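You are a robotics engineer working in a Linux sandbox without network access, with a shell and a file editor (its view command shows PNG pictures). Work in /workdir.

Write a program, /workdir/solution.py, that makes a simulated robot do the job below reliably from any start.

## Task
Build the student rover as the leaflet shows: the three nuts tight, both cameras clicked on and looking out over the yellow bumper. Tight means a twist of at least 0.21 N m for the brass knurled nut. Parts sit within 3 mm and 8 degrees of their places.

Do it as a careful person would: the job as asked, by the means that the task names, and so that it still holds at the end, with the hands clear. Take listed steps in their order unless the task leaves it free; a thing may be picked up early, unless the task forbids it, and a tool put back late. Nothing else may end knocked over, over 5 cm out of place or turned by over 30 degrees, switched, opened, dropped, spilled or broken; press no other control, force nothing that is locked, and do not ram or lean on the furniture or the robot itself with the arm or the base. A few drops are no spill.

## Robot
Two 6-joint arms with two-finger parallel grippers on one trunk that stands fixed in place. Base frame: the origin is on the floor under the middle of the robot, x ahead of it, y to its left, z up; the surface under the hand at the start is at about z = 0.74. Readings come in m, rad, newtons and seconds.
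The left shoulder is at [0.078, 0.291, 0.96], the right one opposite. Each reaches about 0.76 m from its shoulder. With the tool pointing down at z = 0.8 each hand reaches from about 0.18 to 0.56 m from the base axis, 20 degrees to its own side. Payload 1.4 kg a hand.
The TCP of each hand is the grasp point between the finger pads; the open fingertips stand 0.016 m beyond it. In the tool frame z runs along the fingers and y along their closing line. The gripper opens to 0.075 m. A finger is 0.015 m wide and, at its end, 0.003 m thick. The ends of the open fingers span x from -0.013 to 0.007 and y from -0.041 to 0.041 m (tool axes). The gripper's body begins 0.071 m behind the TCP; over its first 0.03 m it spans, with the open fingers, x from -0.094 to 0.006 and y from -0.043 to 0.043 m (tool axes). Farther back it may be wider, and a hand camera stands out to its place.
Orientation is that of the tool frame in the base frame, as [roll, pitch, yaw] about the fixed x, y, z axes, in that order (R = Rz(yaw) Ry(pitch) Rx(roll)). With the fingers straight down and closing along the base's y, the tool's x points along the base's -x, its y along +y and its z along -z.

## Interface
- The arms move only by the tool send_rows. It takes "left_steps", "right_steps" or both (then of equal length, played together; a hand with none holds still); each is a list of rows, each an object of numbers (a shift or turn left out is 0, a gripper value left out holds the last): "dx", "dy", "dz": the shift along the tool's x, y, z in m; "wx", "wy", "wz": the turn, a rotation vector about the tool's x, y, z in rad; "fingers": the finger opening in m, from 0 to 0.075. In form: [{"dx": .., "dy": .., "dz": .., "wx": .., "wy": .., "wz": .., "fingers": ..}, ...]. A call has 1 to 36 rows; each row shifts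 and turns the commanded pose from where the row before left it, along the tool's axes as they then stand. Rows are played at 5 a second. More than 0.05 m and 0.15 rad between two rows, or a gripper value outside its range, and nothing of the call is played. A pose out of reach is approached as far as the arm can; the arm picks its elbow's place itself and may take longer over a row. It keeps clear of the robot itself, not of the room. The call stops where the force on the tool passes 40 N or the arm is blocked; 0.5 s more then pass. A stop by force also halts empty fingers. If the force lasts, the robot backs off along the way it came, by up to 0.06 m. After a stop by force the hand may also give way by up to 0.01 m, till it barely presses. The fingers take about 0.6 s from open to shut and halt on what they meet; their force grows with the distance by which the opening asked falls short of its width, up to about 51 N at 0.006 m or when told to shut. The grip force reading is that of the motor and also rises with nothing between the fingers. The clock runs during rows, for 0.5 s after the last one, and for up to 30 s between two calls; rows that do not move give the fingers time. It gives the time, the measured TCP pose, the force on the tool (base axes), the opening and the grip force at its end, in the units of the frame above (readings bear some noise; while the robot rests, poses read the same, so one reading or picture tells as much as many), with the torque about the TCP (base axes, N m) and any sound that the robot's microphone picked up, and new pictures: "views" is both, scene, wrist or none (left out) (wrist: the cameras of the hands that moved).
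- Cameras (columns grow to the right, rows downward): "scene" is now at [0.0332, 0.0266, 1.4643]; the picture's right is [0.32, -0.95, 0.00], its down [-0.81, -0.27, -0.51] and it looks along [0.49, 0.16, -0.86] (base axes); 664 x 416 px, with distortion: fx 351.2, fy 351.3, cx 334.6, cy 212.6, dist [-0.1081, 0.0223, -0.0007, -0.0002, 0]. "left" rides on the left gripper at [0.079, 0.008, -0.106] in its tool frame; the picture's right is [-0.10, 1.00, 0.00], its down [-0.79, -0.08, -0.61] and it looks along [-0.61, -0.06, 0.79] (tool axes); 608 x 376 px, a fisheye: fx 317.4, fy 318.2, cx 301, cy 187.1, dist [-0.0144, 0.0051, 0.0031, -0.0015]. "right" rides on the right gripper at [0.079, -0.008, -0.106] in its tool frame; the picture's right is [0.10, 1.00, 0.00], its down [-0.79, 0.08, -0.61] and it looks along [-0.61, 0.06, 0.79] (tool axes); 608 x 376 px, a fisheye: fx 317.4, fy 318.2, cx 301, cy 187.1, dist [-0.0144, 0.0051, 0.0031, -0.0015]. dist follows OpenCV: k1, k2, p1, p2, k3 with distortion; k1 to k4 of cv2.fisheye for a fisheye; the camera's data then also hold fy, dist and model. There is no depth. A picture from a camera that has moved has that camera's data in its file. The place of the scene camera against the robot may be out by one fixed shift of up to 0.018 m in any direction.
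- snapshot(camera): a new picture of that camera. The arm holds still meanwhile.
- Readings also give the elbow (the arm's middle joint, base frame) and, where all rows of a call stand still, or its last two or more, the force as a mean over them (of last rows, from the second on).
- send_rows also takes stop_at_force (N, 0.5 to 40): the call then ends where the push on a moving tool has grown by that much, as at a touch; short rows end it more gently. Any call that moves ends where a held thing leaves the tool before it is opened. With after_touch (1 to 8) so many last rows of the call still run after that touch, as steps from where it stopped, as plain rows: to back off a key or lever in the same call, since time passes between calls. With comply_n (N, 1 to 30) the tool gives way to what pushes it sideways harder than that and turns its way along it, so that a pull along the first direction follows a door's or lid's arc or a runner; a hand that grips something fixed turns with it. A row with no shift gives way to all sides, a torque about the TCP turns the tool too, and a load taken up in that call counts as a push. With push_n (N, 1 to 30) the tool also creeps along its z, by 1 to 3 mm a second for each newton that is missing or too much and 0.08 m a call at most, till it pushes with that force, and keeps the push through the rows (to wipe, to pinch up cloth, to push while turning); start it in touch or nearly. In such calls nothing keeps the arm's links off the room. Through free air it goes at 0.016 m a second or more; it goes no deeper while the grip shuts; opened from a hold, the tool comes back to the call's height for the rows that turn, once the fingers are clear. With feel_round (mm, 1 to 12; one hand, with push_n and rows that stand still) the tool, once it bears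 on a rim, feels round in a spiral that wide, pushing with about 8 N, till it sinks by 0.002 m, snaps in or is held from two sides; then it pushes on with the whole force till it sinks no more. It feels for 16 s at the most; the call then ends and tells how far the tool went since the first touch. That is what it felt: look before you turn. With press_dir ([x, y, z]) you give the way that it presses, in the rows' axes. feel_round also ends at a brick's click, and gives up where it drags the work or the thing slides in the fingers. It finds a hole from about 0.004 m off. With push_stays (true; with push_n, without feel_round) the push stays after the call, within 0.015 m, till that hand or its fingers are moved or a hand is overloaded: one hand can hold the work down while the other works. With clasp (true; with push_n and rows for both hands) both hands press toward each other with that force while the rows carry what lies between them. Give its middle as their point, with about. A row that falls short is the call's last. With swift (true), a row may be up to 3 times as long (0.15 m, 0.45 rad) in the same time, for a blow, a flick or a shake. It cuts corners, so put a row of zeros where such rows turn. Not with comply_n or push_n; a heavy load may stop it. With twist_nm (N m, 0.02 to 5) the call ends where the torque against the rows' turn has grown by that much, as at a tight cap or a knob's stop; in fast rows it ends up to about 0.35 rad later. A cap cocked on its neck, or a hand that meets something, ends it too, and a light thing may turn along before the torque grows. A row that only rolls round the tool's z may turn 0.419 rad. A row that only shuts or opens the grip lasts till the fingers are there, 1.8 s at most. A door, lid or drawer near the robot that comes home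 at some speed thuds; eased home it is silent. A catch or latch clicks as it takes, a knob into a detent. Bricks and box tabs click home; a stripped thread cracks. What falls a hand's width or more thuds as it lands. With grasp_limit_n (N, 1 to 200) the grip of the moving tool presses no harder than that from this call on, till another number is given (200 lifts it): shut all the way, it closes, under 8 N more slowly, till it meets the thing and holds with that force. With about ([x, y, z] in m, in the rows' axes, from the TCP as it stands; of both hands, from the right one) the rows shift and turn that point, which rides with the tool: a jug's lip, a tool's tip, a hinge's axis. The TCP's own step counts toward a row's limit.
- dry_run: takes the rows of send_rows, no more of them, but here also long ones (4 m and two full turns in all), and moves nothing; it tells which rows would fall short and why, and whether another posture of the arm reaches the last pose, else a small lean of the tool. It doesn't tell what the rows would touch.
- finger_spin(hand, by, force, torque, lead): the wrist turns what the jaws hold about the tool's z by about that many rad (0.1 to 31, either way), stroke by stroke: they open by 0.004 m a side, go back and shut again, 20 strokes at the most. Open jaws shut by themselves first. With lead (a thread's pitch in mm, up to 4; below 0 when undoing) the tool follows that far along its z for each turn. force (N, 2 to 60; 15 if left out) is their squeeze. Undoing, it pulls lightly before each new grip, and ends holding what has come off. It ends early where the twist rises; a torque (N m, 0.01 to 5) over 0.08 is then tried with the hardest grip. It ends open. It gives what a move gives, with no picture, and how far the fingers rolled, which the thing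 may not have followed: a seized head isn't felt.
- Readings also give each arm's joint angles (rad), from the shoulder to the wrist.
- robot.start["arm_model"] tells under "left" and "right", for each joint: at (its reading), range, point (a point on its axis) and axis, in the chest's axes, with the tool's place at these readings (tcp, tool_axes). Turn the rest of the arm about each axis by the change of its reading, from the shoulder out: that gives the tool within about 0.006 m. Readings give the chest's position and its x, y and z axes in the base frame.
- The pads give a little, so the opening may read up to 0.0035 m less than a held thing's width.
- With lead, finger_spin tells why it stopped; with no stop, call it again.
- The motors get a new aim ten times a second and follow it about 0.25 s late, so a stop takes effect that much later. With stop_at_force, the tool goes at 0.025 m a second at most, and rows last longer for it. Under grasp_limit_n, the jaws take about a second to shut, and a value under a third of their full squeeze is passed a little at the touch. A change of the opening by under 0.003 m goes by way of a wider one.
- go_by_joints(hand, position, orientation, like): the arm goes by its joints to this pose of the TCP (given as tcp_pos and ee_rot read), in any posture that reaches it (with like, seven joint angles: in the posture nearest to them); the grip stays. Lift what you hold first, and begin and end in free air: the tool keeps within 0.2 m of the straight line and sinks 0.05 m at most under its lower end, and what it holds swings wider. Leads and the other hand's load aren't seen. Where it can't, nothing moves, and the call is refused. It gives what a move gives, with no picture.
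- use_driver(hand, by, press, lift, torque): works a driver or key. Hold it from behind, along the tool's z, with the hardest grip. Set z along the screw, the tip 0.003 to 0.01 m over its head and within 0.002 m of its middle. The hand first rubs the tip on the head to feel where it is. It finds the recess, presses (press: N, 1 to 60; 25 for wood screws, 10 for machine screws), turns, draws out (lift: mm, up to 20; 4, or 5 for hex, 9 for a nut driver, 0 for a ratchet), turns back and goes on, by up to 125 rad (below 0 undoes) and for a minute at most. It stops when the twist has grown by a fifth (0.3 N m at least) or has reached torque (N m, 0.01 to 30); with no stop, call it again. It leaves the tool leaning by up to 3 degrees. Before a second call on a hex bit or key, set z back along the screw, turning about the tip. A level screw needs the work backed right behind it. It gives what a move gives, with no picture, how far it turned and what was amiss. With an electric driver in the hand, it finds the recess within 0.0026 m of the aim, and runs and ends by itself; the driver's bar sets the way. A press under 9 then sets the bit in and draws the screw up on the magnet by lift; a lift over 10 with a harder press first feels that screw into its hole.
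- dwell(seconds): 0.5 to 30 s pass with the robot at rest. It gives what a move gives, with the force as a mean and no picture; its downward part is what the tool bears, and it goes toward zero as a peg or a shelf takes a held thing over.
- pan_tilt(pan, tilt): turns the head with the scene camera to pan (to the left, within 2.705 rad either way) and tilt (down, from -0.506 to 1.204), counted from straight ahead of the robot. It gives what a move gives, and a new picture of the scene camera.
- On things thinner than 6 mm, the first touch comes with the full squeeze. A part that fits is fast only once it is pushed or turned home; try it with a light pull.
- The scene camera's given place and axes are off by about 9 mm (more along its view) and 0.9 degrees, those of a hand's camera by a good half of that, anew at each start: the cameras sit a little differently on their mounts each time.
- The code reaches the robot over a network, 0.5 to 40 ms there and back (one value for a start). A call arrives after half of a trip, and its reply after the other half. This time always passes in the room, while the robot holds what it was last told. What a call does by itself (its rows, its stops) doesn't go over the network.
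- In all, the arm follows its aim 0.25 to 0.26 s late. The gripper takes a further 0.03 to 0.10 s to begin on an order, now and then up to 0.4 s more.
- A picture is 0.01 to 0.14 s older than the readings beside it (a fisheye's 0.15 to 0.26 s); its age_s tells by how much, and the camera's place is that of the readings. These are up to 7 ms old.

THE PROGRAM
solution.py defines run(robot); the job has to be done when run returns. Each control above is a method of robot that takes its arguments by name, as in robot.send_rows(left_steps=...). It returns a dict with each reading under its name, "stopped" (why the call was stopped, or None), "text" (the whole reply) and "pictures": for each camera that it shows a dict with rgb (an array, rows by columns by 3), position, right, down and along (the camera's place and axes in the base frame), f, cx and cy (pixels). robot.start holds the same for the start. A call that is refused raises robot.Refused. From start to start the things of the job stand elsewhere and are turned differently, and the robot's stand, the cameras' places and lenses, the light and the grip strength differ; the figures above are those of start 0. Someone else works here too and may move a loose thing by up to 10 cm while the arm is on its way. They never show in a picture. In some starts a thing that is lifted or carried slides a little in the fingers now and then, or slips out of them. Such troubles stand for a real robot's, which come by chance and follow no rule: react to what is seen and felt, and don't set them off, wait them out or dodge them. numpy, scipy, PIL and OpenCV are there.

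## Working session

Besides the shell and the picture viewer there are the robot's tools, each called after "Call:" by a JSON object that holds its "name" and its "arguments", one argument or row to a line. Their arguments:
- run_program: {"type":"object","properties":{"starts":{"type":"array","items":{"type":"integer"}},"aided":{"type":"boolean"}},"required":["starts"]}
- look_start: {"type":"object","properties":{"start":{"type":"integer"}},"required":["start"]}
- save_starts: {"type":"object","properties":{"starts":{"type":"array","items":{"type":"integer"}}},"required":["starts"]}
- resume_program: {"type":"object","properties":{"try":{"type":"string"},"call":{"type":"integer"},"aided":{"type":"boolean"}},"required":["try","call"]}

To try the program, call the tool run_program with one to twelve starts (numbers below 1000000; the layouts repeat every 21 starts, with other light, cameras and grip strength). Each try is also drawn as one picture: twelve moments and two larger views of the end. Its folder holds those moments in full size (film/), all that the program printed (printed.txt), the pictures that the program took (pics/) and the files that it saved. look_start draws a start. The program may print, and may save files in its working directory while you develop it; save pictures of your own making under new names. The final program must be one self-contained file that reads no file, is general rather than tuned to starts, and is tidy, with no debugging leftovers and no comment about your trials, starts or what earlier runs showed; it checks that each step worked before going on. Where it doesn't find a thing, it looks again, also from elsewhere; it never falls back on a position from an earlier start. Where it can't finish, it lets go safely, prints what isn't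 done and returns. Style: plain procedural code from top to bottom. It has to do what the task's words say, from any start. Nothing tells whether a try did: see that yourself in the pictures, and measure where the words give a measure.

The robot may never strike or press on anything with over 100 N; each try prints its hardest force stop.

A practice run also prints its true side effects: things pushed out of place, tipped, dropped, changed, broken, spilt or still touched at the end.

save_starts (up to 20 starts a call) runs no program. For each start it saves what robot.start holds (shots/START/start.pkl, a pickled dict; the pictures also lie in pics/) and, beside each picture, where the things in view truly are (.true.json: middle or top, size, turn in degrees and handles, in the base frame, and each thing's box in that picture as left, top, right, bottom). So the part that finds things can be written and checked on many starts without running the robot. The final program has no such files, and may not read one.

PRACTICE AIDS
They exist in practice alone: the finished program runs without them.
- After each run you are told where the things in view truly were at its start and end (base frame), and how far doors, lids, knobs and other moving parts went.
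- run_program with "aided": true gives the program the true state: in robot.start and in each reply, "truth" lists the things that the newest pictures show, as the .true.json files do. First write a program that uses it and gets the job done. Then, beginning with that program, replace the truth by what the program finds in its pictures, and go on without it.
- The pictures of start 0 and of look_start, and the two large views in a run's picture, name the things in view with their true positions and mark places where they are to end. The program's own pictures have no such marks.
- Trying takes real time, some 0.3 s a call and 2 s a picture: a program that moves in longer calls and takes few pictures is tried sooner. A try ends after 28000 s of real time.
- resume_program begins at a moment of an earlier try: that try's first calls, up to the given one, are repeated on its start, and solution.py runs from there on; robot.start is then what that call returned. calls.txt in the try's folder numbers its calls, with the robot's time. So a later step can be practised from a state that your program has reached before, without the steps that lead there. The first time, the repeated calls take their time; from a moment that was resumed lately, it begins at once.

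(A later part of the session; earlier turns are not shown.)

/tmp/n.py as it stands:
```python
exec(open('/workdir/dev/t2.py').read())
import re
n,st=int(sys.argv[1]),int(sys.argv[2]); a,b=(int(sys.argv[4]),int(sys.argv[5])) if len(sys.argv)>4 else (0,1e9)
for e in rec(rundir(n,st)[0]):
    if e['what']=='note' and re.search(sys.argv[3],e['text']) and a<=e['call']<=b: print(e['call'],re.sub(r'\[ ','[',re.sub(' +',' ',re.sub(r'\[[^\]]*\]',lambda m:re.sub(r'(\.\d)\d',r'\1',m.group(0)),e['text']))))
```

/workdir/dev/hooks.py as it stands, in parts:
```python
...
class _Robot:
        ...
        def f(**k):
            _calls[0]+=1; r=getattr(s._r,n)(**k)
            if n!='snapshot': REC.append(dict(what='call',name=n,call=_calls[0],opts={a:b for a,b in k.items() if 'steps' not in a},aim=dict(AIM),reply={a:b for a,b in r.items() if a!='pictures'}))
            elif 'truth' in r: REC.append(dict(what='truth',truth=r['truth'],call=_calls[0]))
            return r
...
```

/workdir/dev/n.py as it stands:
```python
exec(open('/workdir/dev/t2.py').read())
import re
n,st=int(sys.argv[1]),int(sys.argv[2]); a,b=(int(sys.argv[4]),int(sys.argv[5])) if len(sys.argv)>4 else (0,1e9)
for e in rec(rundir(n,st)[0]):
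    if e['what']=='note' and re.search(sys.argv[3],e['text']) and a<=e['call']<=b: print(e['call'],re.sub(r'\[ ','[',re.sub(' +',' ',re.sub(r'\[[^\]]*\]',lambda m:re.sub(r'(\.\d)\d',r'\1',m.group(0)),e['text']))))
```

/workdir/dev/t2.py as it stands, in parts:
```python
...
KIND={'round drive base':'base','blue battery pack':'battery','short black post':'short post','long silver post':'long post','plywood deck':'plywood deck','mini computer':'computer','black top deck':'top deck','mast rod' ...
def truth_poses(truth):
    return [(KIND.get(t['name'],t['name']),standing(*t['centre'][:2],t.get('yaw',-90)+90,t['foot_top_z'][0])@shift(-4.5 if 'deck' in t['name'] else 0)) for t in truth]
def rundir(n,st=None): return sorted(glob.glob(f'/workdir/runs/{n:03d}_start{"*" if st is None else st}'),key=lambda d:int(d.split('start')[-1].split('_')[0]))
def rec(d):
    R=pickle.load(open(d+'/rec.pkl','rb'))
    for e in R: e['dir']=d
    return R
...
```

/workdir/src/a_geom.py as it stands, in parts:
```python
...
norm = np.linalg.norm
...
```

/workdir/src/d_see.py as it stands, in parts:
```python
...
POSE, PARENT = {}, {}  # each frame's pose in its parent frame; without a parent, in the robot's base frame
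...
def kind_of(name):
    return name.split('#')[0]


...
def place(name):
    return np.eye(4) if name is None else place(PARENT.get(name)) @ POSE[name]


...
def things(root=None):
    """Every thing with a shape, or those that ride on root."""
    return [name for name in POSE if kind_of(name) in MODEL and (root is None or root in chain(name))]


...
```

```bash
cd /workdir && cat > dev/sv2.py <<'E'
import sys; sys.argv[0]='n.py'
exec(open('/workdir/dev/t2.py').read())
KIND.update({'stereo camera':'black camera','white mast camera':'white camera'})
def errs(P,PA,TR):
    POSE.clear();POSE.update(P);PARENT.clear();PARENT.update(PA); N=[];A=[];B=[]
    for n in things():
        c=[T[:2,3] for k,T in TR if k==kind_of(n) and T[2,3]<.76]
        if c and (PARENT.get(n) is None or n=='mast#0'): N.append(n);A.append(place(n)[:2,3]);B.append(min(c,key=lambda p:norm(p-A[-1])))
    A,B=np.array(A),np.array(B); f=lambda x:((A-B)+x[:2]+x[2]*(A-A.mean(0))[:,::-1]*(-1,1))*1e3
    x=least_squares(lambda x:f(x).ravel(),np.zeros(3),loss='soft_l1').x
    return dict(zip(N,norm(f(x),axis=1)))
if __name__=='__main__':
 for n in sys.argv[1:]:
  for d in rundir(int(n)):
    R=rec(d); TR=[x for e in R if e['what']=='truth' and e['call']<45 for x in truth_poses(e['truth'])]
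    S=[e for e in R if e['what']=='check'][0]['state']; E=errs(S['POSE'],S['PARENT'],TR); B=[e for e in R if e['what']=='take_bearings']
    H=[errs(s['POSE'],s['PARENT'],TR) for s in [B[0]['before']]+[e['after'] for e in B]]
    for k in E:
        if max(h[k] for h in H+[E])>7: print(d[-12:],k,[round(h[k]) for h in H+[E]],[round(e['result'],2) for e in B])
E
python3 dev/sv2.py 21 24 27 28
```

```text
021_start100 top deck [11, 0, 1, 1, 1, 2, 0, 1, 1] [np.float64(0.75), np.float64(0.77), np.float64(0.7), np.float64(0.71), np.float64(0.72), np.float64(0.73), np.float64(0.73)]
021_start100 plywood deck [9, 7, 0, 1, 1, 1, 1, 1, 1] [np.float64(0.75), np.float64(0.77), np.float64(0.7), np.float64(0.71), np.float64(0.72), np.float64(0.73), np.float64(0.73)]
021_start100 computer [6, 7, 7, 13, 1, 1, 1, 1, 1] [np.float64(0.75), np.float64(0.77), np.float64(0.7), np.float64(0.71), np.float64(0.72), np.float64(0.73), np.float64(0.73)]
021_start100 nut#0 [204, 201, 201, 200, 199, 199, 199, 199, 199] [np.float64(0.75), np.float64(0.77), np.float64(0.7), np.float64(0.71), np.float64(0.72), np.float64(0.73), np.float64(0.73)]
021_start100 nut#1 [66, 64, 64, 64, 64, 64, 64, 64, 64] [np.float64(0.75), np.float64(0.77), np.float64(0.7), np.float64(0.71), np.float64(0.72), np.float64(0.73), np.float64(0.73)]
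021_start100 mast#0 [47, 0, 1, 0, 0, 0, 0, 0, 0] [np.float64(0.75), np.float64(0.77), np.float64(0.7), np.float64(0.71), np.float64(0.72), np.float64(0.73), np.float64(0.73)]
021_start101 top deck [10, 3, 3, 3, 3, 0, 0, 1, 1] [np.float64(0.68), np.float64(0.76), np.float64(0.68), np.float64(0.64), np.float64(0.7), np.float64(0.71), np.float64(0.68)]
021_start101 plywood deck [10, 5, 5, 5, 5, 0, 1, 1, 1] [np.float64(0.68), np.float64(0.76), np.float64(0.68), np.float64(0.64), np.float64(0.7), np.float64(0.71), np.float64(0.68)]
021_start101 computer [3, 8, 7, 7, 1, 1, 1, 1, 1] [np.float64(0.68), np.float64(0.76), np.float64(0.68), np.float64(0.64), np.float64(0.7), np.float64(0.71), np.float64(0.68)]
021_start101 nut#0 [52, 62, 62, 62, 62, 62, 62, 64, 64] [np.float64(0.68), np.float64(0.76), np.float64(0.68), np.float64(0.64), np.float64(0.7), np.float64(0.71), np.float64(0.68)]
021_start101 nut#1 [0, 16, 16, 16, 17, 17, 17, 17, 17] [np.float64(0.68), np.float64(0.76), np.float64(0.68), np.float64(0.64), np.float64(0.7), np.float64(0.71), np.float64(0.68)]
021_start101 nut#2 [140, 147, 148, 150, 150, 150, 150, 152, 152] [np.float64(0.68), np.float64(0.76), np.float64(0.68), np.float64(0.64), np.float64(0.7), np.float64(0.71), np.float64(0.68)]
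021_start102 computer [1, 7, 7, 6, 1, 0, 0, 0, 0] [np.float64(0.66), np.float64(0.68), np.float64(0.65), np.float64(0.65), np.float64(0.69), np.float64(0.69), np.float64(0.71)]
021_start102 nut#1 [67, 66, 66, 66, 67, 67, 67, 67, 67] [np.float64(0.66), np.float64(0.68), np.float64(0.65), np.float64(0.65), np.float64(0.69), np.float64(0.69), np.float64(0.71)]
021_start102 nut#2 [141, 140, 140, 140, 141, 141, 141, 140, 140] [np.float64(0.66), np.float64(0.68), np.float64(0.65), np.float64(0.65), np.float64(0.69), np.float64(0.69), np.float64(0.71)]
021_start103 top deck [9, 1, 1, 1, 1, 0, 0, 1, 1] [np.float64(0.77), np.float64(0.8), np.float64(0.78), np.float64(0.75), np.float64(0.69), np.float64(0.71), np.float64(0.72)]
021_start103 plywood deck [10, 7, 7, 7, 7, 0, 1, 1, 1] [np.float64(0.77), np.float64(0.8), np.float64(0.78), np.float64(0.75), np.float64(0.69), np.float64(0.71), np.float64(0.72)]
021_start103 nut#0 [55, 57, 57, 57, 57, 58, 57, 54, 54] [np.float64(0.77), np.float64(0.8), np.float64(0.78), np.float64(0.75), np.float64(0.69), np.float64(0.71), np.float64(0.72)]
021_start103 nut#2 [141, 143, 143, 142, 143, 143, 143, 143, 143] [np.float64(0.77), np.float64(0.8), np.float64(0.78), np.float64(0.75), np.float64(0.69), np.float64(0.71), np.float64(0.72)]
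021_start104 plywood deck [8, 7, 1, 1, 1, 0, 0, 0, 0] [np.float64(0.77), np.float64(0.79), np.float64(0.74), np.float64(0.75), np.float64(0.69), np.float64(0.73), np.float64(0.71)]
021_start104 nut#0 [172, 169, 169, 170, 169, 169, 169, 169, 169] [np.float64(0.77), np.float64(0.79), np.float64(0.74), np.float64(0.75), np.float64(0.69), np.float64(0.73), np.float64(0.71)]
021_start104 nut#2 [82, 82, 82, 82, 82, 82, 82, 82, 82] [np.float64(0.77), np.float64(0.79), np.float64(0.74), np.float64(0.75), np.float64(0.69), np.float64(0.73), np.float64(0.71)]
021_start105 top deck [5, 0, 0, 0, 0, 14, 1, 0, 0] [np.float64(0.75), np.float64(0.76), np.float64(0.72), np.float64(0.75), np.float64(0.63), np.float64(0.63), np.float64(0.66)]
021_start105 plywood deck [4, 3, 0, 0, 0, 9, 2, 2, 2] [np.float64(0.75), np.float64(0.76), np.float64(0.72), np.float64(0.75), np.float64(0.63), np.float64(0.63), np.float64(0.66)]
021_start105 battery#1 [0, 0, 0, 0, 0, 7, 8, 1, 1] [np.float64(0.75), np.float64(0.76), np.float64(0.72), np.float64(0.75), np.float64(0.63), np.float64(0.63), np.float64(0.66)]
021_start105 nut#0 [198, 196, 196, 196, 196, 195, 196, 195, 195] [np.float64(0.75), np.float64(0.76), np.float64(0.72), np.float64(0.75), np.float64(0.63), np.float64(0.63), np.float64(0.66)]
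021_start105 nut#1 [76, 76, 76, 76, 76, 75, 76, 76, 76] [np.float64(0.75), np.float64(0.76), np.float64(0.72), np.float64(0.75), np.float64(0.63), np.float64(0.63), np.float64(0.66)]
021_start105 nut#2 [3, 1, 1, 1, 1, 7, 8, 15, 15] [np.float64(0.75), np.float64(0.76), np.float64(0.72), np.float64(0.75), np.float64(0.63), np.float64(0.63), np.float64(0.66)]
021_start105 mast#0 [2, 0, 0, 0, 1, 12, 11, 1, 1] [np.float64(0.75), np.float64(0.76), np.float64(0.72), np.float64(0.75), np.float64(0.63), np.float64(0.63), np.float64(0.66)]
021_start106 nut#0 [122, 121, 121, 121, 121, 120, 120, 120, 120] [np.float64(0.77), np.float64(0.78), np.float64(0.72), np.float64(0.71), np.float64(0.7), np.float64(0.72), np.float64(0.72)]
021_start106 nut#1 [113, 115, 115, 112, 111, 112, 112, 111, 111] [np.float64(0.77), np.float64(0.78), np.float64(0.72), np.float64(0.71), np.float64(0.7), np.float64(0.72), np.float64(0.72)]
021_start107 top deck [12, 1, 1, 2, 1, 1, 1, 1, 1] [np.float64(0.76), np.float64(0.77), np.float64(0.74), np.float64(0.76), np.float64(0.65), np.float64(0.66), np.float64(0.68)]
021_start107 plywood deck [12, 10, 1, 2, 2, 0, 0, 0, 0] [np.float64(0.76), np.float64(0.77), np.float64(0.74), np.float64(0.76), np.float64(0.65), np.float64(0.66), np.float64(0.68)]
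021_start107 nut#0 [46, 44, 44, 44, 44, 44, 44, 45, 45] [np.float64(0.76), np.float64(0.77), np.float64(0.74), np.float64(0.76), np.float64(0.65), np.float64(0.66), np.float64(0.68)]
021_start107 nut#2 [129, 131, 131, 126, 126, 125, 125, 125, 125] [np.float64(0.76), np.float64(0.77), np.float64(0.74), np.float64(0.76), np.float64(0.65), np.float64(0.66), np.float64(0.68)]
021_start108 top deck [9, 5, 1, 1, 1, 1, 1, 1, 1] [np.float64(0.76), np.float64(0.79), np.float64(0.69), np.float64(0.7), np.float64(0.7), np.float64(0.66), np.float64(0.73)]
021_start108 plywood deck [12, 7, 1, 1, 1, 0, 1, 1, 1] [np.float64(0.76), np.float64(0.79), np.float64(0.69), np.float64(0.7), np.float64(0.7), np.float64(0.66), np.float64(0.73)]
021_start108 computer [3, 16, 16, 7, 1, 1, 1, 1, 1] [np.float64(0.76), np.float64(0.79), np.float64(0.69), np.float64(0.7), np.float64(0.7), np.float64(0.66), np.float64(0.73)]
021_start108 nut#0 [0, 8, 8, 7, 4, 1, 1, 1, 1] [np.float64(0.76), np.float64(0.79), np.float64(0.69), np.float64(0.7), np.float64(0.7), np.float64(0.66), np.float64(0.73)]
021_start108 nut#1 [185, 187, 188, 192, 194, 194, 194, 194, 194] [np.float64(0.76), np.float64(0.79), np.float64(0.69), np.float64(0.7), np.float64(0.7), np.float64(0.66), np.float64(0.73)]
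021_start108 nut#2 [102, 97, 98, 99, 99, 100, 100, 100, 100] [np.float64(0.76), np.float64(0.79), np.float64(0.69), np.float64(0.7), np.float64(0.7), np.float64(0.66), np.float64(0.73)]
021_start109 plywood deck [7, 5, 2, 2, 2, 1, 0, 1, 1] [np.float64(0.79), np.float64(0.79), np.float64(0.76), np.float64(0.76), np.float64(0.71), np.float64(0.66), np.float64(0.71)]
021_start109 nut#0 [51, 54, 55, 54, 50, 50, 50, 50, 50] [np.float64(0.79), np.float64(0.79), np.float64(0.76), np.float64(0.76), np.float64(0.71), np.float64(0.66), np.float64(0.71)]
021_start109 nut#2 [151, 147, 148, 148, 147, 147, 147, 148, 148] [np.float64(0.79), np.float64(0.79), np.float64(0.76), np.float64(0.76), np.float64(0.71), np.float64(0.66), np.float64(0.71)]
021_start110 top deck [15, 2, 2, 2, 2, 1, 1, 1, 1] [np.float64(0.74), np.float64(0.77), np.float64(0.72), np.float64(0.73), np.float64(0.67), np.float64(0.69), np.float64(0.69)]
021_start110 plywood deck [17, 13, 15, 15, 15, 1, 0, 1, 1] [np.float64(0.74), np.float64(0.77), np.float64(0.72), np.float64(0.73), np.float64(0.67), np.float64(0.69), np.float64(0.69)]
021_start110 nut#0 [120, 127, 127, 128, 118, 119, 119, 118, 118] [np.float64(0.74), np.float64(0.77), np.float64(0.72), np.float64(0.73), np.float64(0.67), np.float64(0.69), np.float64(0.69)]
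021_start110 nut#2 [67, 70, 70, 70, 65, 65, 65, 65, 65] [np.float64(0.74), np.float64(0.77), np.float64(0.72), np.float64(0.73), np.float64(0.67), np.float64(0.69), np.float64(0.69)]
021_start111 top deck [17, 1, 0, 0, 0, 1, 1, 1, 1] [np.float64(0.78), np.float64(0.79), np.float64(0.75), np.float64(0.76), np.float64(0.71), np.float64(0.66), np.float64(0.71)]
021_start111 plywood deck [14, 9, 8, 9, 9, 0, 0, 1, 1] [np.float64(0.78), np.float64(0.79), np.float64(0.75), np.float64(0.76), np.float64(0.71), np.float64(0.66), np.float64(0.71)]
021_start111 nut#1 [93, 92, 92, 92, 91, 91, 91, 91, 91] [np.float64(0.78), np.float64(0.79), np.float64(0.75), np.float64(0.76), np.float64(0.71), np.float64(0.66), np.float64(0.71)]
021_start111 nut#2 [69, 70, 70, 70, 70, 70, 70, 65, 65] [np.float64(0.78), np.float64(0.79), np.float64(0.75), np.float64(0.76), np.float64(0.71), np.float64(0.66), np.float64(0.71)]
024_start112 top deck [21, 7, 2, 1, 1, 1, 1, 1, 1] [np.float64(0.58), np.float64(0.74), np.float64(0.64), np.float64(0.65), np.float64(0.73), np.float64(0.74), np.float64(0.67)]
024_start112 plywood deck [18, 14, 3, 3, 3, 0, 1, 2, 2] [np.float64(0.58), np.float64(0.74), np.float64(0.64), np.float64(0.65), np.float64(0.73), np.float64(0.74), np.float64(0.67)]
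024_start112 crossbar [9, 4, 5, 4, 5, 1, 0, 0, 0] [np.float64(0.58), np.float64(0.74), np.float64(0.64), np.float64(0.65), np.float64(0.73), np.float64(0.74), np.float64(0.67)]
024_start112 computer [8, 2, 4, 1, 0, 0, 0, 0, 0] [np.float64(0.58), np.float64(0.74), np.float64(0.64), np.float64(0.65), np.float64(0.73), np.float64(0.74), np.float64(0.67)]
024_start112 nut#0 [4, 4, 6, 8, 7, 1, 1, 1, 1] [np.float64(0.58), np.float64(0.74), np.float64(0.64), np.float64(0.65), np.float64(0.73), np.float64(0.74), np.float64(0.67)]
024_start112 nut#1 [101, 106, 108, 110, 109, 109, 109, 110, 98] [np.float64(0.58), np.float64(0.74), np.float64(0.64), np.float64(0.65), np.float64(0.73), np.float64(0.74), np.float64(0.67)]
024_start112 nut#2 [174, 184, 187, 190, 192, 192, 192, 192, 168] [np.float64(0.58), np.float64(0.74), np.float64(0.64), np.float64(0.65), np.float64(0.73), np.float64(0.74), np.float64(0.67)]
024_start112 mast#0 [4, 9, 7, 1, 1, 0, 0, 1, 1] [np.float64(0.58), np.float64(0.74), np.float64(0.64), np.float64(0.65), np.float64(0.73), np.float64(0.74), np.float64(0.67)]
024_start113 top deck [17, 8, 8, 7, 7, 1, 0, 1, 0] [np.float64(0.6), np.float64(0.75), np.float64(0.66), np.float64(0.69), np.float64(0.67), np.float64(0.7), np.float64(0.63)]
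024_start113 plywood deck [15, 8, 10, 10, 10, 0, 0, 3, 4] [np.float64(0.6), np.float64(0.75), np.float64(0.66), np.float64(0.69), np.float64(0.67), np.float64(0.7), np.float64(0.63)]
024_start113 crossbar [8, 0, 1, 1, 1, 1, 1, 3, 2] [np.float64(0.6), np.float64(0.75), np.float64(0.66), np.float64(0.69), np.float64(0.67), np.float64(0.7), np.float64(0.63)]
024_start113 computer [7, 7, 8, 8, 4, 2, 2, 2, 1] [np.float64(0.6), np.float64(0.75), np.float64(0.66), np.float64(0.69), np.float64(0.67), np.float64(0.7), np.float64(0.63)]
024_start113 nut#0 [184, 201, 201, 204, 202, 204, 204, 204, 180] [np.float64(0.6), np.float64(0.75), np.float64(0.66), np.float64(0.69), np.float64(0.67), np.float64(0.7), np.float64(0.63)]
024_start113 nut#1 [102, 114, 113, 114, 114, 115, 115, 115, 102] [np.float64(0.6), np.float64(0.75), np.float64(0.66), np.float64(0.69), np.float64(0.67), np.float64(0.7), np.float64(0.63)]
024_start113 nut#2 [5, 7, 7, 7, 7, 17, 16, 16, 1] [np.float64(0.6), np.float64(0.75), np.float64(0.66), np.float64(0.69), np.float64(0.67), np.float64(0.7), np.float64(0.63)]
024_start113 mast#0 [4, 7, 5, 4, 4, 1, 1, 2, 1] [np.float64(0.6), np.float64(0.75), np.float64(0.66), np.float64(0.69), np.float64(0.67), np.float64(0.7), np.float64(0.63)]
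024_start114 nut#1 [97, 95, 96, 96, 95, 96, 96, 97, 97] [np.float64(0.78), np.float64(0.82), np.float64(0.76), np.float64(0.77), np.float64(0.69), np.float64(0.73), np.float64(0.71)]
024_start114 nut#2 [182, 183, 183, 183, 183, 183, 183, 183, 183] [np.float64(0.78), np.float64(0.82), np.float64(0.76), np.float64(0.77), np.float64(0.69), np.float64(0.73), np.float64(0.71)]
024_start115 nut#0 [69, 69, 69, 69, 68, 68, 68, 68, 68] [np.float64(0.74), np.float64(0.74), np.float64(0.72), np.float64(0.73), np.float64(0.71), np.float64(0.73), np.float64(0.74)]
024_start115 nut#2 [121, 121, 121, 121, 120, 120, 120, 120, 120] [np.float64(0.74), np.float64(0.74), np.float64(0.72), np.float64(0.73), np.float64(0.71), np.float64(0.73), np.float64(0.74)]
024_start116 nut#0 [121, 121, 121, 121, 120, 120, 121, 120, 120] [np.float64(0.73), np.float64(0.75), np.float64(0.7), np.float64(0.73), np.float64(0.7), np.float64(0.68), np.float64(0.69)]
024_start116 nut#1 [59, 59, 59, 59, 59, 59, 59, 59, 59] [np.float64(0.73), np.float64(0.75), np.float64(0.7), np.float64(0.73), np.float64(0.7), np.float64(0.68), np.float64(0.69)]
024_start117 nut#2 [84, 83, 83, 83, 83, 83, 83, 83, 83] [np.float64(0.73), np.float64(0.74), np.float64(0.7), np.float64(0.7), np.float64(0.69), np.float64(0.71), np.float64(0.71)]
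024_start118 nut#0 [141, 140, 140, 140, 140, 140, 140, 140, 140] [np.float64(0.8), np.float64(0.8), np.float64(0.74), np.float64(0.76), np.float64(0.7), np.float64(0.71), np.float64(0.71)]
024_start118 nut#1 [65, 65, 65, 65, 65, 65, 65, 65, 65] [np.float64(0.8), np.float64(0.8), np.float64(0.74), np.float64(0.76), np.float64(0.7), np.float64(0.71), np.float64(0.71)]
024_start119 base [8, 9, 9, 9, 9, 3, 3, 3, 1] [np.float64(0.48), np.float64(0.43), np.float64(0.45), np.float64(0.74), np.float64(0.6), np.float64(0.51), np.float64(0.65)]
024_start119 top deck [20, 10, 10, 10, 10, 21, 20, 20, 0] [np.float64(0.48), np.float64(0.43), np.float64(0.45), np.float64(0.74), np.float64(0.6), np.float64(0.51), np.float64(0.65)]
024_start119 plywood deck [16, 8, 8, 8, 8, 24, 31, 31, 0] [np.float64(0.48), np.float64(0.43), np.float64(0.45), np.float64(0.74), np.float64(0.6), np.float64(0.51), np.float64(0.65)]
024_start119 crossbar [10, 11, 11, 10, 10, 5, 4, 4, 2] [np.float64(0.48), np.float64(0.43), np.float64(0.45), np.float64(0.74), np.float64(0.6), np.float64(0.51), np.float64(0.65)]
024_start119 computer [7, 10, 10, 9, 7, 2, 2, 2, 0] [np.float64(0.48), np.float64(0.43), np.float64(0.45), np.float64(0.74), np.float64(0.6), np.float64(0.51), np.float64(0.65)]
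024_start119 nut#1 [130, 133, 133, 126, 126, 123, 123, 121, 126] [np.float64(0.48), np.float64(0.43), np.float64(0.45), np.float64(0.74), np.float64(0.6), np.float64(0.51), np.float64(0.65)]
< truncated lines 84-90 >
...0.68), np.float64(0.7), np.float64(0.71)]
024_start121 nut#1 [197, 198, 198, 199, 199, 199, 199, 199, 199] [np.float64(0.77), np.float64(0.8), np.float64(0.73), np.float64(0.74), np.float64(0.68), np.float64(0.7), np.float64(0.71)]
027_start133 top deck [15, 1, 1, 2, 2, 1, 0, 1, 1] [np.float64(0.7), np.float64(0.78), np.float64(0.71), np.float64(0.73), np.float64(0.71), np.float64(0.73), np.float64(0.71)]
027_start133 plywood deck [14, 10, 1, 2, 2, 0, 0, 1, 1] [np.float64(0.7), np.float64(0.78), np.float64(0.71), np.float64(0.73), np.float64(0.71), np.float64(0.73), np.float64(0.71)]
027_start133 crossbar [7, 6, 6, 6, 6, 1, 1, 1, 1] [np.float64(0.7), np.float64(0.78), np.float64(0.71), np.float64(0.73), np.float64(0.71), np.float64(0.73), np.float64(0.71)]
027_start133 computer [6, 11, 11, 1, 1, 1, 1, 0, 0] [np.float64(0.7), np.float64(0.78), np.float64(0.71), np.float64(0.73), np.float64(0.71), np.float64(0.73), np.float64(0.71)]
027_start133 nut#0 [100, 98, 99, 98, 98, 99, 99, 98, 98] [np.float64(0.7), np.float64(0.78), np.float64(0.71), np.float64(0.73), np.float64(0.71), np.float64(0.73), np.float64(0.71)]
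027_start133 nut#1 [173, 174, 175, 168, 168, 169, 169, 168, 168] [np.float64(0.7), np.float64(0.78), np.float64(0.71), np.float64(0.73), np.float64(0.71), np.float64(0.73), np.float64(0.71)]
027_start134 computer [8, 1, 1, 1, 1, 1, 1, 1, 1] [np.float64(0.71), np.float64(0.72), np.float64(0.72), np.float64(0.72), np.float64(0.69), np.float64(0.71), np.float64(0.71)]
027_start134 nut#1 [183, 181, 181, 181, 181, 181, 182, 180, 180] [np.float64(0.71), np.float64(0.72), np.float64(0.72), np.float64(0.72), np.float64(0.69), np.float64(0.71), np.float64(0.71)]
027_start134 nut#2 [103, 102, 102, 103, 102, 102, 102, 102, 102] [np.float64(0.71), np.float64(0.72), np.float64(0.72), np.float64(0.72), np.float64(0.69), np.float64(0.71), np.float64(0.71)]
027_start135 top deck [13, 2, 2, 2, 2, 2, 2, 2, 2] [np.float64(0.75), np.float64(0.79), np.float64(0.73), np.float64(0.74), np.float64(0.62), np.float64(0.63), np.float64(0.66)]
027_start135 plywood deck [14, 12, 9, 9, 9, 1, 1, 2, 2] [np.float64(0.75), np.float64(0.79), np.float64(0.73), np.float64(0.74), np.float64(0.62), np.float64(0.63), np.float64(0.66)]
027_start135 nut#0 [186, 188, 188, 193, 192, 193, 193, 184, 184] [np.float64(0.75), np.float64(0.79), np.float64(0.73), np.float64(0.74), np.float64(0.62), np.float64(0.63), np.float64(0.66)]
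027_start135 nut#1 [98, 101, 101, 101, 101, 102, 102, 97, 97] [np.float64(0.75), np.float64(0.79), np.float64(0.73), np.float64(0.74), np.float64(0.62), np.float64(0.63), np.float64(0.66)]
027_start136 top deck [11, 1, 0, 0, 0, 1, 1, 2, 2] [np.float64(0.71), np.float64(0.72), np.float64(0.68), np.float64(0.73), np.float64(0.69), np.float64(0.73), np.float64(0.71)]
027_start136 nut#0 [68, 68, 68, 68, 68, 68, 68, 68, 68] [np.float64(0.71), np.float64(0.72), np.float64(0.68), np.float64(0.73), np.float64(0.69), np.float64(0.73), np.float64(0.71)]
027_start136 nut#1 [118, 119, 119, 120, 120, 120, 120, 120, 120] [np.float64(0.71), np.float64(0.72), np.float64(0.68), np.float64(0.73), np.float64(0.69), np.float64(0.73), np.float64(0.71)]
027_start137 top deck [11, 6, 3, 2, 2, 1, 1, 0, 0] [np.float64(0.62), np.float64(0.7), np.float64(0.63), np.float64(0.63), np.float64(0.65), np.float64(0.61), np.float64(0.62)]
027_start137 plywood deck [12, 10, 3, 2, 2, 1, 0, 1, 1] [np.float64(0.62), np.float64(0.7), np.float64(0.63), np.float64(0.63), np.float64(0.65), np.float64(0.61), np.float64(0.62)]
027_start137 computer [2, 14, 15, 1, 0, 0, 0, 0, 0] [np.float64(0.62), np.float64(0.7), np.float64(0.63), np.float64(0.63), np.float64(0.65), np.float64(0.61), np.float64(0.62)]
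027_start137 nut#0 [124, 126, 126, 126, 126, 126, 126, 127, 121] [np.float64(0.62), np.float64(0.7), np.float64(0.63), np.float64(0.63), np.float64(0.65), np.float64(0.61), np.float64(0.62)]
027_start137 nut#2 [61, 69, 70, 72, 72, 72, 72, 70, 59] [np.float64(0.62), np.float64(0.7), np.float64(0.63), np.float64(0.63), np.float64(0.65), np.float64(0.61), np.float64(0.62)]
027_start138 nut#1 [70, 69, 69, 69, 69, 69, 69, 69, 69] [np.float64(0.72), np.float64(0.75), np.float64(0.67), np.float64(0.68), np.float64(0.68), np.float64(0.7), np.float64(0.72)]
027_start138 nut#2 [143, 141, 141, 141, 141, 141, 142, 141, 141] [np.float64(0.72), np.float64(0.75), np.float64(0.67), np.float64(0.68), np.float64(0.68), np.float64(0.7), np.float64(0.72)]
027_start139 top deck [8, 0, 0, 0, 0, 0, 1, 0, 0] [np.float64(0.72), np.float64(0.75), np.float64(0.66), np.float64(0.69), np.float64(0.7), np.float64(0.69), np.float64(0.73)]
027_start139 nut#0 [141, 140, 140, 140, 140, 140, 140, 140, 140] [np.float64(0.72), np.float64(0.75), np.float64(0.66), np.float64(0.69), np.float64(0.7), np.float64(0.69), np.float64(0.73)]
027_start139 nut#2 [65, 65, 65, 65, 65, 65, 65, 65, 65] [np.float64(0.72), np.float64(0.75), np.float64(0.66), np.float64(0.69), np.float64(0.7), np.float64(0.69), np.float64(0.73)]
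027_start140 top deck [8, 1, 1, 1, 1, 0, 1, 1, 1] [np.float64(0.77), np.float64(0.78), np.float64(0.74), np.float64(0.74), np.float64(0.64), np.float64(0.66), np.float64(0.66)]
027_start140 plywood deck [7, 6, 0, 0, 0, 0, 0, 0, 0] [np.float64(0.77), np.float64(0.78), np.float64(0.74), np.float64(0.74), np.float64(0.64), np.float64(0.66), np.float64(0.66)]
027_start140 nut#1 [56, 55, 55, 55, 55, 55, 55, 55, 55] [np.float64(0.77), np.float64(0.78), np.float64(0.74), np.float64(0.74), np.float64(0.64), np.float64(0.66), np.float64(0.66)]
027_start140 nut#2 [127, 126, 125, 126, 126, 126, 126, 126, 126] [np.float64(0.77), np.float64(0.78), np.float64(0.74), np.float64(0.74), np.float64(0.64), np.float64(0.66), np.float64(0.66)]
027_start141 nut#0 [71, 71, 71, 71, 72, 72, 72, 71, 71] [np.float64(0.76), np.float64(0.76), np.float64(0.75), np.float64(0.77), np.float64(0.67), np.float64(0.65), np.float64(0.7)]
027_start141 nut#2 [148, 150, 150, 147, 147, 147, 147, 147, 147] [np.float64(0.76), np.float64(0.76), np.float64(0.75), np.float64(0.77), np.float64(0.67), np.float64(0.65), np.float64(0.7)]
027_start142 top deck [14, 1, 1, 1, 1, 1, 0, 3, 3] [np.float64(0.63), np.float64(0.76), np.float64(0.7), np.float64(0.71), np.float64(0.64), np.float64(0.65), np.float64(0.67)]
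027_start142 plywood deck [12, 12, 0, 0, 0, 1, 0, 0, 0] [np.float64(0.63), np.float64(0.76), np.float64(0.7), np.float64(0.71), np.float64(0.64), np.float64(0.65), np.float64(0.67)]
027_start142 computer [7, 6, 6, 1, 1, 1, 1, 1, 1] [np.float64(0.63), np.float64(0.76), np.float64(0.7), np.float64(0.71), np.float64(0.64), np.float64(0.65), np.float64(0.67)]
027_start142 nut#0 [65, 64, 65, 65, 64, 64, 64, 64, 64] [np.float64(0.63), np.float64(0.76), np.float64(0.7), np.float64(0.71), np.float64(0.64), np.float64(0.65), np.float64(0.67)]
027_start142 nut#2 [206, 209, 209, 213, 212, 212, 212, 212, 199] [np.float64(0.63), np.float64(0.76), np.float64(0.7), np.float64(0.71), np.float64(0.64), np.float64(0.65), np.float64(0.67)]
028_start112 top deck [21, 2, 2, 2, 2, 2, 1, 2, 2] [np.float64(0.58), np.float64(0.77), np.float64(0.6), np.float64(0.64), np.float64(0.72), np.float64(0.73), np.float64(0.65)]
028_start112 plywood deck [18, 11, 4, 3, 3, 1, 0, 8, 8] [np.float64(0.58), np.float64(0.77), np.float64(0.6), np.float64(0.64), np.float64(0.72), np.float64(0.73), np.float64(0.65)]
028_start112 battery#1 [4, 7, 7, 1, 1, 1, 1, 1, 1] [np.float64(0.58), np.float64(0.77), np.float64(0.6), np.float64(0.64), np.float64(0.72), np.float64(0.73), np.float64(0.65)]
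028_start112 crossbar [9, 6, 6, 4, 4, 1, 1, 1, 1] [np.float64(0.58), np.float64(0.77), np.float64(0.6), np.float64(0.64), np.float64(0.72), np.float64(0.73), np.float64(0.65)]
028_start112 computer [8, 12, 12, 1, 1, 1, 1, 1, 0] [np.float64(0.58), np.float64(0.77), np.float64(0.6), np.float64(0.64), np.float64(0.72), np.float64(0.73), np.float64(0.65)]
028_start112 nut#0 [175, 185, 186, 190, 191, 192, 192, 192, 99] [np.float64(0.58), np.float64(0.77), np.float64(0.6), np.float64(0.64), np.float64(0.72), np.float64(0.73), np.float64(0.65)]
028_start112 nut#1 [101, 109, 109, 114, 113, 114, 114, 114, 169] [np.float64(0.58), np.float64(0.77), np.float64(0.6), np.float64(0.64), np.float64(0.72), np.float64(0.73), np.float64(0.65)]
028_start112 nut#2 [4, 6, 7, 9, 9, 16, 15, 15, 1] [np.float64(0.58), np.float64(0.77), np.float64(0.6), np.float64(0.64), np.float64(0.72), np.float64(0.73), np.float64(0.65)]
028_start112 mast#0 [4, 8, 9, 1, 2, 1, 1, 1, 1] [np.float64(0.58), np.float64(0.77), np.float64(0.6), np.float64(0.64), np.float64(0.72), np.float64(0.73), np.float64(0.65)]
028_start113 top deck [17, 17, 7, 5, 5, 1, 1, 0, 0] [np.float64(0.44), np.float64(0.52), np.float64(0.67), np.float64(0.71), np.float64(0.67), np.float64(0.71), np.float64(0.69)]
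028_start113 plywood deck [15, 15, 13, 14, 14, 1, 0, 0, 0] [np.float64(0.44), np.float64(0.52), np.float64(0.67), np.float64(0.71), np.float64(0.67), np.float64(0.71), np.float64(0.69)]
028_start113 crossbar [8, 8, 7, 8, 8, 2, 1, 2, 2] [np.float64(0.44), np.float64(0.52), np.float64(0.67), np.float64(0.71), np.float64(0.67), np.float64(0.71), np.float64(0.69)]
028_start113 computer [7, 7, 13, 1, 1, 3, 2, 1, 1] [np.float64(0.44), np.float64(0.52), np.float64(0.67), np.float64(0.71), np.float64(0.67), np.float64(0.71), np.float64(0.69)]
028_start113 nut#0 [184, 184, 184, 180, 182, 183, 182, 184, 181] [np.float64(0.44), np.float64(0.52), np.float64(0.67), np.float64(0.71), np.float64(0.67), np.float64(0.71), np.float64(0.69)]
028_start113 nut#1 [102, 102, 102, 100, 100, 102, 101, 102, 102] [np.float64(0.44), np.float64(0.52), np.float64(0.67), np.float64(0.71), np.float64(0.67), np.float64(0.71), np.float64(0.69)]
028_start113 nut#2 [5, 5, 6, 7, 8, 2, 2, 1, 1] [np.float64(0.44), np.float64(0.52), np.float64(0.67), np.float64(0.71), np.float64(0.67), np.float64(0.71), np.float64(0.69)]
028_start113 mast#0 [4, 4, 49, 52, 52, 2, 2, 1, 1] [np.float64(0.44), np.float64(0.52), np.float64(0.67), np.float64(0.71), np.float64(0.67), np.float64(0.71), np.float64(0.69)]
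028_start114 computer [3, 7, 7, 7, 1, 0, 0, 1, 1] [np.float64(0.77), np.float64(0.82), np.float64(0.74), np.float64(0.78), np.float64(0.69), np.float64(0.72), np.float64(0.71)]
028_start114 nut#0 [96, 95, 95, 96, 95, 96, 96, 96, 96] [np.float64(0.77), np.float64(0.82), np.float64(0.74), np.float64(0.78), np.float64(0.69), np.float64(0.72), np.float64(0.71)]
028_start114 nut#2 [182, 182, 182, 183, 183, 183, 183, 183, 183] [np.float64(0.77), np.float64(0.82), np.float64(0.74), np.float64(0.78), np.float64(0.69), np.float64(0.72), np.float64(0.71)]
028_start115 nut#0 [69, 69, 69, 69, 68, 68, 68, 68, 68] [np.float64(0.73), np.float64(0.74), np.float64(0.72), np.float64(0.73), np.float64(0.71), np.float64(0.73), np.float64(0.74)]
028_start115 nut#1 [121, 120, 121, 121, 120, 120, 120, 120, 120] [np.float64(0.73), np.float64(0.74), np.float64(0.72), np.float64(0.73), np.float64(0.71), np.float64(0.73), np.float64(0.74)]
028_start118 nut#0 [141, 140, 140, 140, 140, 140, 140, 140, 140] [np.float64(0.8), np.float64(0.81), np.float64(0.75), np.float64(0.76), np.float64(0.7), np.float64(0.71), np.float64(0.72)]
028_start118 nut#1 [65, 65, 65, 65, 65, 65, 65, 65, 65] [np.float64(0.8), np.float64(0.81), np.float64(0.75), np.float64(0.76), np.float64(0.7), np.float64(0.71), np.float64(0.72)]
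028_start119 base [8, 8, 1, 0, 2, 1, 1, 1, 1] [np.float64(0.48), np.float64(0.46), np.float64(0.66), np.float64(0.74), np.float64(0.66), np.float64(0.67), np.float64(0.65)]
028_start119 top deck [20, 11, 5, 7, 6, 1, 1, 1, 1] [np.float64(0.48), np.float64(0.46), np.float64(0.66), np.float64(0.74), np.float64(0.66), np.float64(0.67), np.float64(0.65)]
028_start119 plywood deck [16, 11, 2, 1, 2, 0, 1, 1, 1] [np.float64(0.48), np.float64(0.46), np.float64(0.66), np.float64(0.74), np.float64(0.66), np.float64(0.67), np.float64(0.65)]
028_start119 crossbar [10, 10, 10, 11, 13, 1, 1, 1, 1] [np.float64(0.48), np.float64(0.46), np.float64(0.66), np.float64(0.74), np.float64(0.66), np.float64(0.67), np.float64(0.65)]
028_start119 computer [7, 6, 12, 18, 2, 1, 1, 0, 0] [np.float64(0.48), np.float64(0.46), np.float64(0.66), np.float64(0.74), np.float64(0.66), np.float64(0.67), np.float64(0.65)]
028_start119 nut#1 [130, 139, 140, 127, 127, 127, 127, 126, 126] [np.float64(0.48), np.float64(0.46), np.float64(0.66), np.float64(0.74), np.float64(0.66), np.float64(0.67), np.float64(0.65)]
028_start119 nut#2 [57, 68, 68, 67, 67, 66, 66, 67, 55] [np.float64(0.48), np.float64(0.46), np.float64(0.66), np.float64(0.74), np.float64(0.66), np.float64(0.67), np.float64(0.65)]
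028_start119 mast#0 [7, 21, 26, 2, 2, 1, 1, 0, 0] [np.float64(0.48), np.float64(0.46), np.float64(0.66), np.float64(0.74), np.float64(0.66), np.float64(0.67), np.float64(0.65)]
028_start121 top deck [8, 0, 0, 0, 0, 1, 0, 0, 0] [np.float64(0.77), np.float64(0.8), np.float64(0.73), np.float64(0.73), np.float64(0.69), np.float64(0.7), np.float64(0.7)]
028_start121 computer [3, 7, 7, 13, 0, 1, 1, 1, 1] [np.float64(0.77), np.float64(0.8), np.float64(0.73), np.float64(0.73), np.float64(0.69), np.float64(0.7), np.float64(0.7)]
028_start121 nut#0 [63, 63, 63, 63, 64, 64, 64, 64, 64] [np.float64(0.77), np.float64(0.8), np.float64(0.73), np.float64(0.73), np.float64(0.69), np.float64(0.7), np.float64(0.7)]
028_start121 nut#2 [197, 198, 198, 199, 199, 199, 199, 199, 199] [np.float64(0.77), np.float64(0.8), np.float64(0.73), np.float64(0.73), np.float64(0.69), np.float64(0.7), np.float64(0.7)]
028_start134 nut#0 [183, 181, 181, 181, 181, 181, 181, 181, 181] [np.float64(0.71), np.float64(0.73), np.float64(0.72), np.float64(0.71), np.float64(0.7), np.float64(0.71), np.float64(0.71)]
028_start134 nut#2 [103, 102, 102, 102, 102, 102, 102, 102, 102] [np.float64(0.71), np.float64(0.73), np.float64(0.72), np.float64(0.71), np.float64(0.7), np.float64(0.71), np.float64(0.71)]
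028_start139 top deck [8, 0, 0, 0, 0, 1, 1, 1, 1] [np.float64(0.71), np.float64(0.74), np.float64(0.66), np.float64(0.68), np.float64(0.7), np.float64(0.7), np.float64(0.73)]
028_start139 nut#0 [141, 139, 140, 140, 140, 140, 140, 140, 140] [np.float64(0.71), np.float64(0.74), np.float64(0.66), np.float64(0.68), np.float64(0.7), np.float64(0.7), np.float64(0.73)]
028_start139 nut#2 [65, 65, 65, 65, 65, 65, 65, 65, 65] [np.float64(0.71), np.float64(0.74), np.float64(0.66), np.float64(0.68), np.float64(0.7), np.float64(0.7), np.float64(0.73)]
028_start143 nut#1 [51, 50, 50, 50, 51, 51, 51, 51, 51] [np.float64(0.76), np.float64(0.78), np.float64(0.74), np.float64(0.74), np.float64(0.7), np.float64(0.72), np.float64(0.74)]
028_start143 nut#2 [138, 137, 137, 137, 137, 137, 137, 137, 137] [np.float64(0.76), np.float64(0.78), np.float64(0.74), np.float64(0.74), np.float64(0.7), np.float64(0.72), np.float64(0.74)]
```

```bash
cd /workdir && ls && wc -l src/* && cat mk.sh && cat src/a_geom.py src/b_arm.py
```

```text
__pycache__
dev
mk.sh
old
pics
runs
shots
solution.py
src
start0
   91 src/a_geom.py
   60 src/b_arm.py
  173 src/c_shape.py
  462 src/d_see.py
  256 src/e_move.py
  171 src/f_look.py
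  179 src/g_plan.py
  535 src/h_work.py
 1927 total
#!/bin/sh
# usage: mk.sh experiment
cd /workdir; cat src/*.py dev/hooks.py dev/$1.py > solution.py; python3 -m py_compile solution.py
"""Builds the student rover as its leaflet shows.

The head camera finds the parts. The hand cameras measure them by fitting models of their edges, which also
calibrates the arms. Each part is then picked, lined up over its place by sight, put in and checked.
"""
import collections
import functools
import itertools
from math import acos, asin, atan2, cos, degrees, hypot, pi, radians, sin

import cv2
import numpy as np
from scipy.linalg import block_diag
from scipy.optimize import least_squares
from scipy.spatial import ConvexHull, cKDTree
from scipy.spatial.transform import Rotation

MM = 0.001
TABLE = 0.74
HANDS = ('left', 'right')
norm = np.linalg.norm


class Trouble(Exception):
    """A step did not work."""


# ---------------------------------------------------------------- poses

def pose(R=None, p=(0, 0, 0)):
    T = np.eye(4)
    if R is not None:
        T[:3, :3] = R
    T[:3, 3] = p
    return T


def inv(T):
    return pose(T[:3, :3].T, -T[:3, :3].T @ T[:3, 3])


def carry(T, points):
    return np.asarray(points, float) @ T[:3, :3].T + T[:3, 3]


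def shift(x=0, y=0, z=0):
    """A shift in mm."""
    return pose(None, (x * MM, y * MM, z * MM))


def turn(x=0, y=0, z=0):
    """A turn by a rotation vector in degrees."""
    return untwist((0, 0, 0, radians(x), radians(y), radians(z)))


def twist(T):
    return np.concatenate([T[:3, 3], Rotation.from_matrix(T[:3, :3]).as_rotvec()])


def untwist(x):
    return pose(cv2.Rodrigues(np.array(x[3:], float))[0], x[:3])


def gap(A, B):
    """Shift and turn that lead from pose A to pose B, in the base's axes."""
    return twist(pose(B[:3, :3] @ A[:3, :3].T, B[:3, 3] - A[:3, 3]))


def moved(T, x):
    return pose(untwist(x)[:3, :3] @ T[:3, :3], T[:3, 3] + x[:3])


def raised(T, height):
    return pose(None, (0, 0, height)) @ T


def heading(T):
    return degrees(atan2(T[1, 0], T[0, 0]))


def lean(T):
    return degrees(acos(max(-1, min(1, T[2, 2]))))


def standing(x, y, yaw=0, z=TABLE):
    return pose(turn(z=yaw)[:3, :3], (x, y, z))


def pointing(yaw=0, pitch=0):
    """The tool pointing down, then swung forward by pitch toward the heading yaw."""
    return turn(z=yaw) @ turn(y=180 - pitch)


# ---------------------------------------------------------------- arm model

FOOT = {'left': np.array([.06, .3, .96]), 'right': np.array([.06, -.3, .96])}
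LINKS = np.array([(0, 0, 0), (.02, 0, 0), (0, 0, .264), (-.06, 0, .245), (0, 0, .074), (0, 0, 0), (.044, 0, .1662)])
AXES = np.eye(3)[[2, 1, 1, 1, 0, 2]]
LOW, HIGH = np.array([-2.5, -1.53, .3, -1.53, -1.53, -2.05]), np.array([2.5, 2.05, 3.05, 1.53, 1.53, 2.05])
SAG = np.array([0, .9, 0, 13, 13, 0]) * 1e-3  # rad per N m of the arm's own weight
STIFFNESS = np.array([80, 80, 80, 10, 10, 10])  # N m per rad by which a command leads its joint
BIAS = {hand: np.zeros(9) for hand in HANDS}  # offsets of the six joints, and of the arm's foot


def links(hand, q):
    """The tool's pose, and the place and axis of each joint."""
    R, p, places, axes = np.eye(3), FOOT[hand], [], []
    for link, axis, angle in zip(LINKS, AXES, q):
        p = p + R @ link
        places.append(p)
        axes.append(R @ axis)
        R = R @ cv2.Rodrigues(axis * angle)[0]
    return pose(R, p + R @ LINKS[6]), np.array(places), np.array(axes)


def solve(hand, T):
    """Joint angles that put the read tool at T; the elbow is stretched if T is too far."""
    x, y, z = T[:3, 3] - T[:3, :3] @ LINKS[6] - FOOT[hand]
    swing = atan2(y, x)
    R = np.array([[cos(swing), sin(swing), 0], [-sin(swing), cos(swing), 0], [0, 0, 1]]) @ T[:3, :3]
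    pitch = atan2(R[0, 2], R[2, 2]) % (2 * pi)
    out, up = hypot(x, y) - LINKS[1, 0] - LINKS[4, 2] * sin(pitch), z - LINKS[4, 2] * cos(pitch)
    a, b, crank = LINKS[2, 2], hypot(*LINKS[3]), atan2(-LINKS[3, 0], LINKS[3, 2])
    bend = acos(max(-1, min(1, (out * out + up * up - a * a - b * b) / (2 * a * b))))
    shoulder = atan2(out, up) - atan2(b * sin(bend), a + b * cos(bend))
    return np.array([swing, shoulder, bend + crank, pitch - shoulder - bend - crank,
                     -asin(max(-1, min(1, R[1, 2]))), atan2(R[1, 0], R[1, 1])])


def leeway(q):
    """How far the joints are from their ends; below zero, the pose is out of reach."""
    return min((q - LOW).min(), (HIGH - q).min())


def weight_torque(hand, q):
    T, places, axes = links(hand, q)
    middles = np.array([places[1:3].mean(0), places[2:4].mean(0), places[4], carry(T, (-.03, 0, -.1))])
    borne = (np.arange(6)[:, None] <= (1, 2, 3, 5)) * np.array([9.8, 9.8, 4.9, 8.8])
    lever = borne @ middles - borne.sum(1)[:, None] * places
    return axes[:, 1] * lever[:, 0] - axes[:, 0] * lever[:, 1]


def tool_at(hand, q):
    """Where the tool truly is at these joint readings."""
    return pose(None, BIAS[hand][6:]) @ links(hand, q + BIAS[hand][:6] + SAG * weight_torque(hand, q))[0]


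def joints_for(hand, T, exact=True):
    """The joint readings at which the tool truly is at T."""
    q = solve(hand, pose(None, -BIAS[hand][6:]) @ T) - BIAS[hand][:6]
    return q - SAG * weight_torque(hand, q - SAG * weight_torque(hand, q)) if exact else q
```

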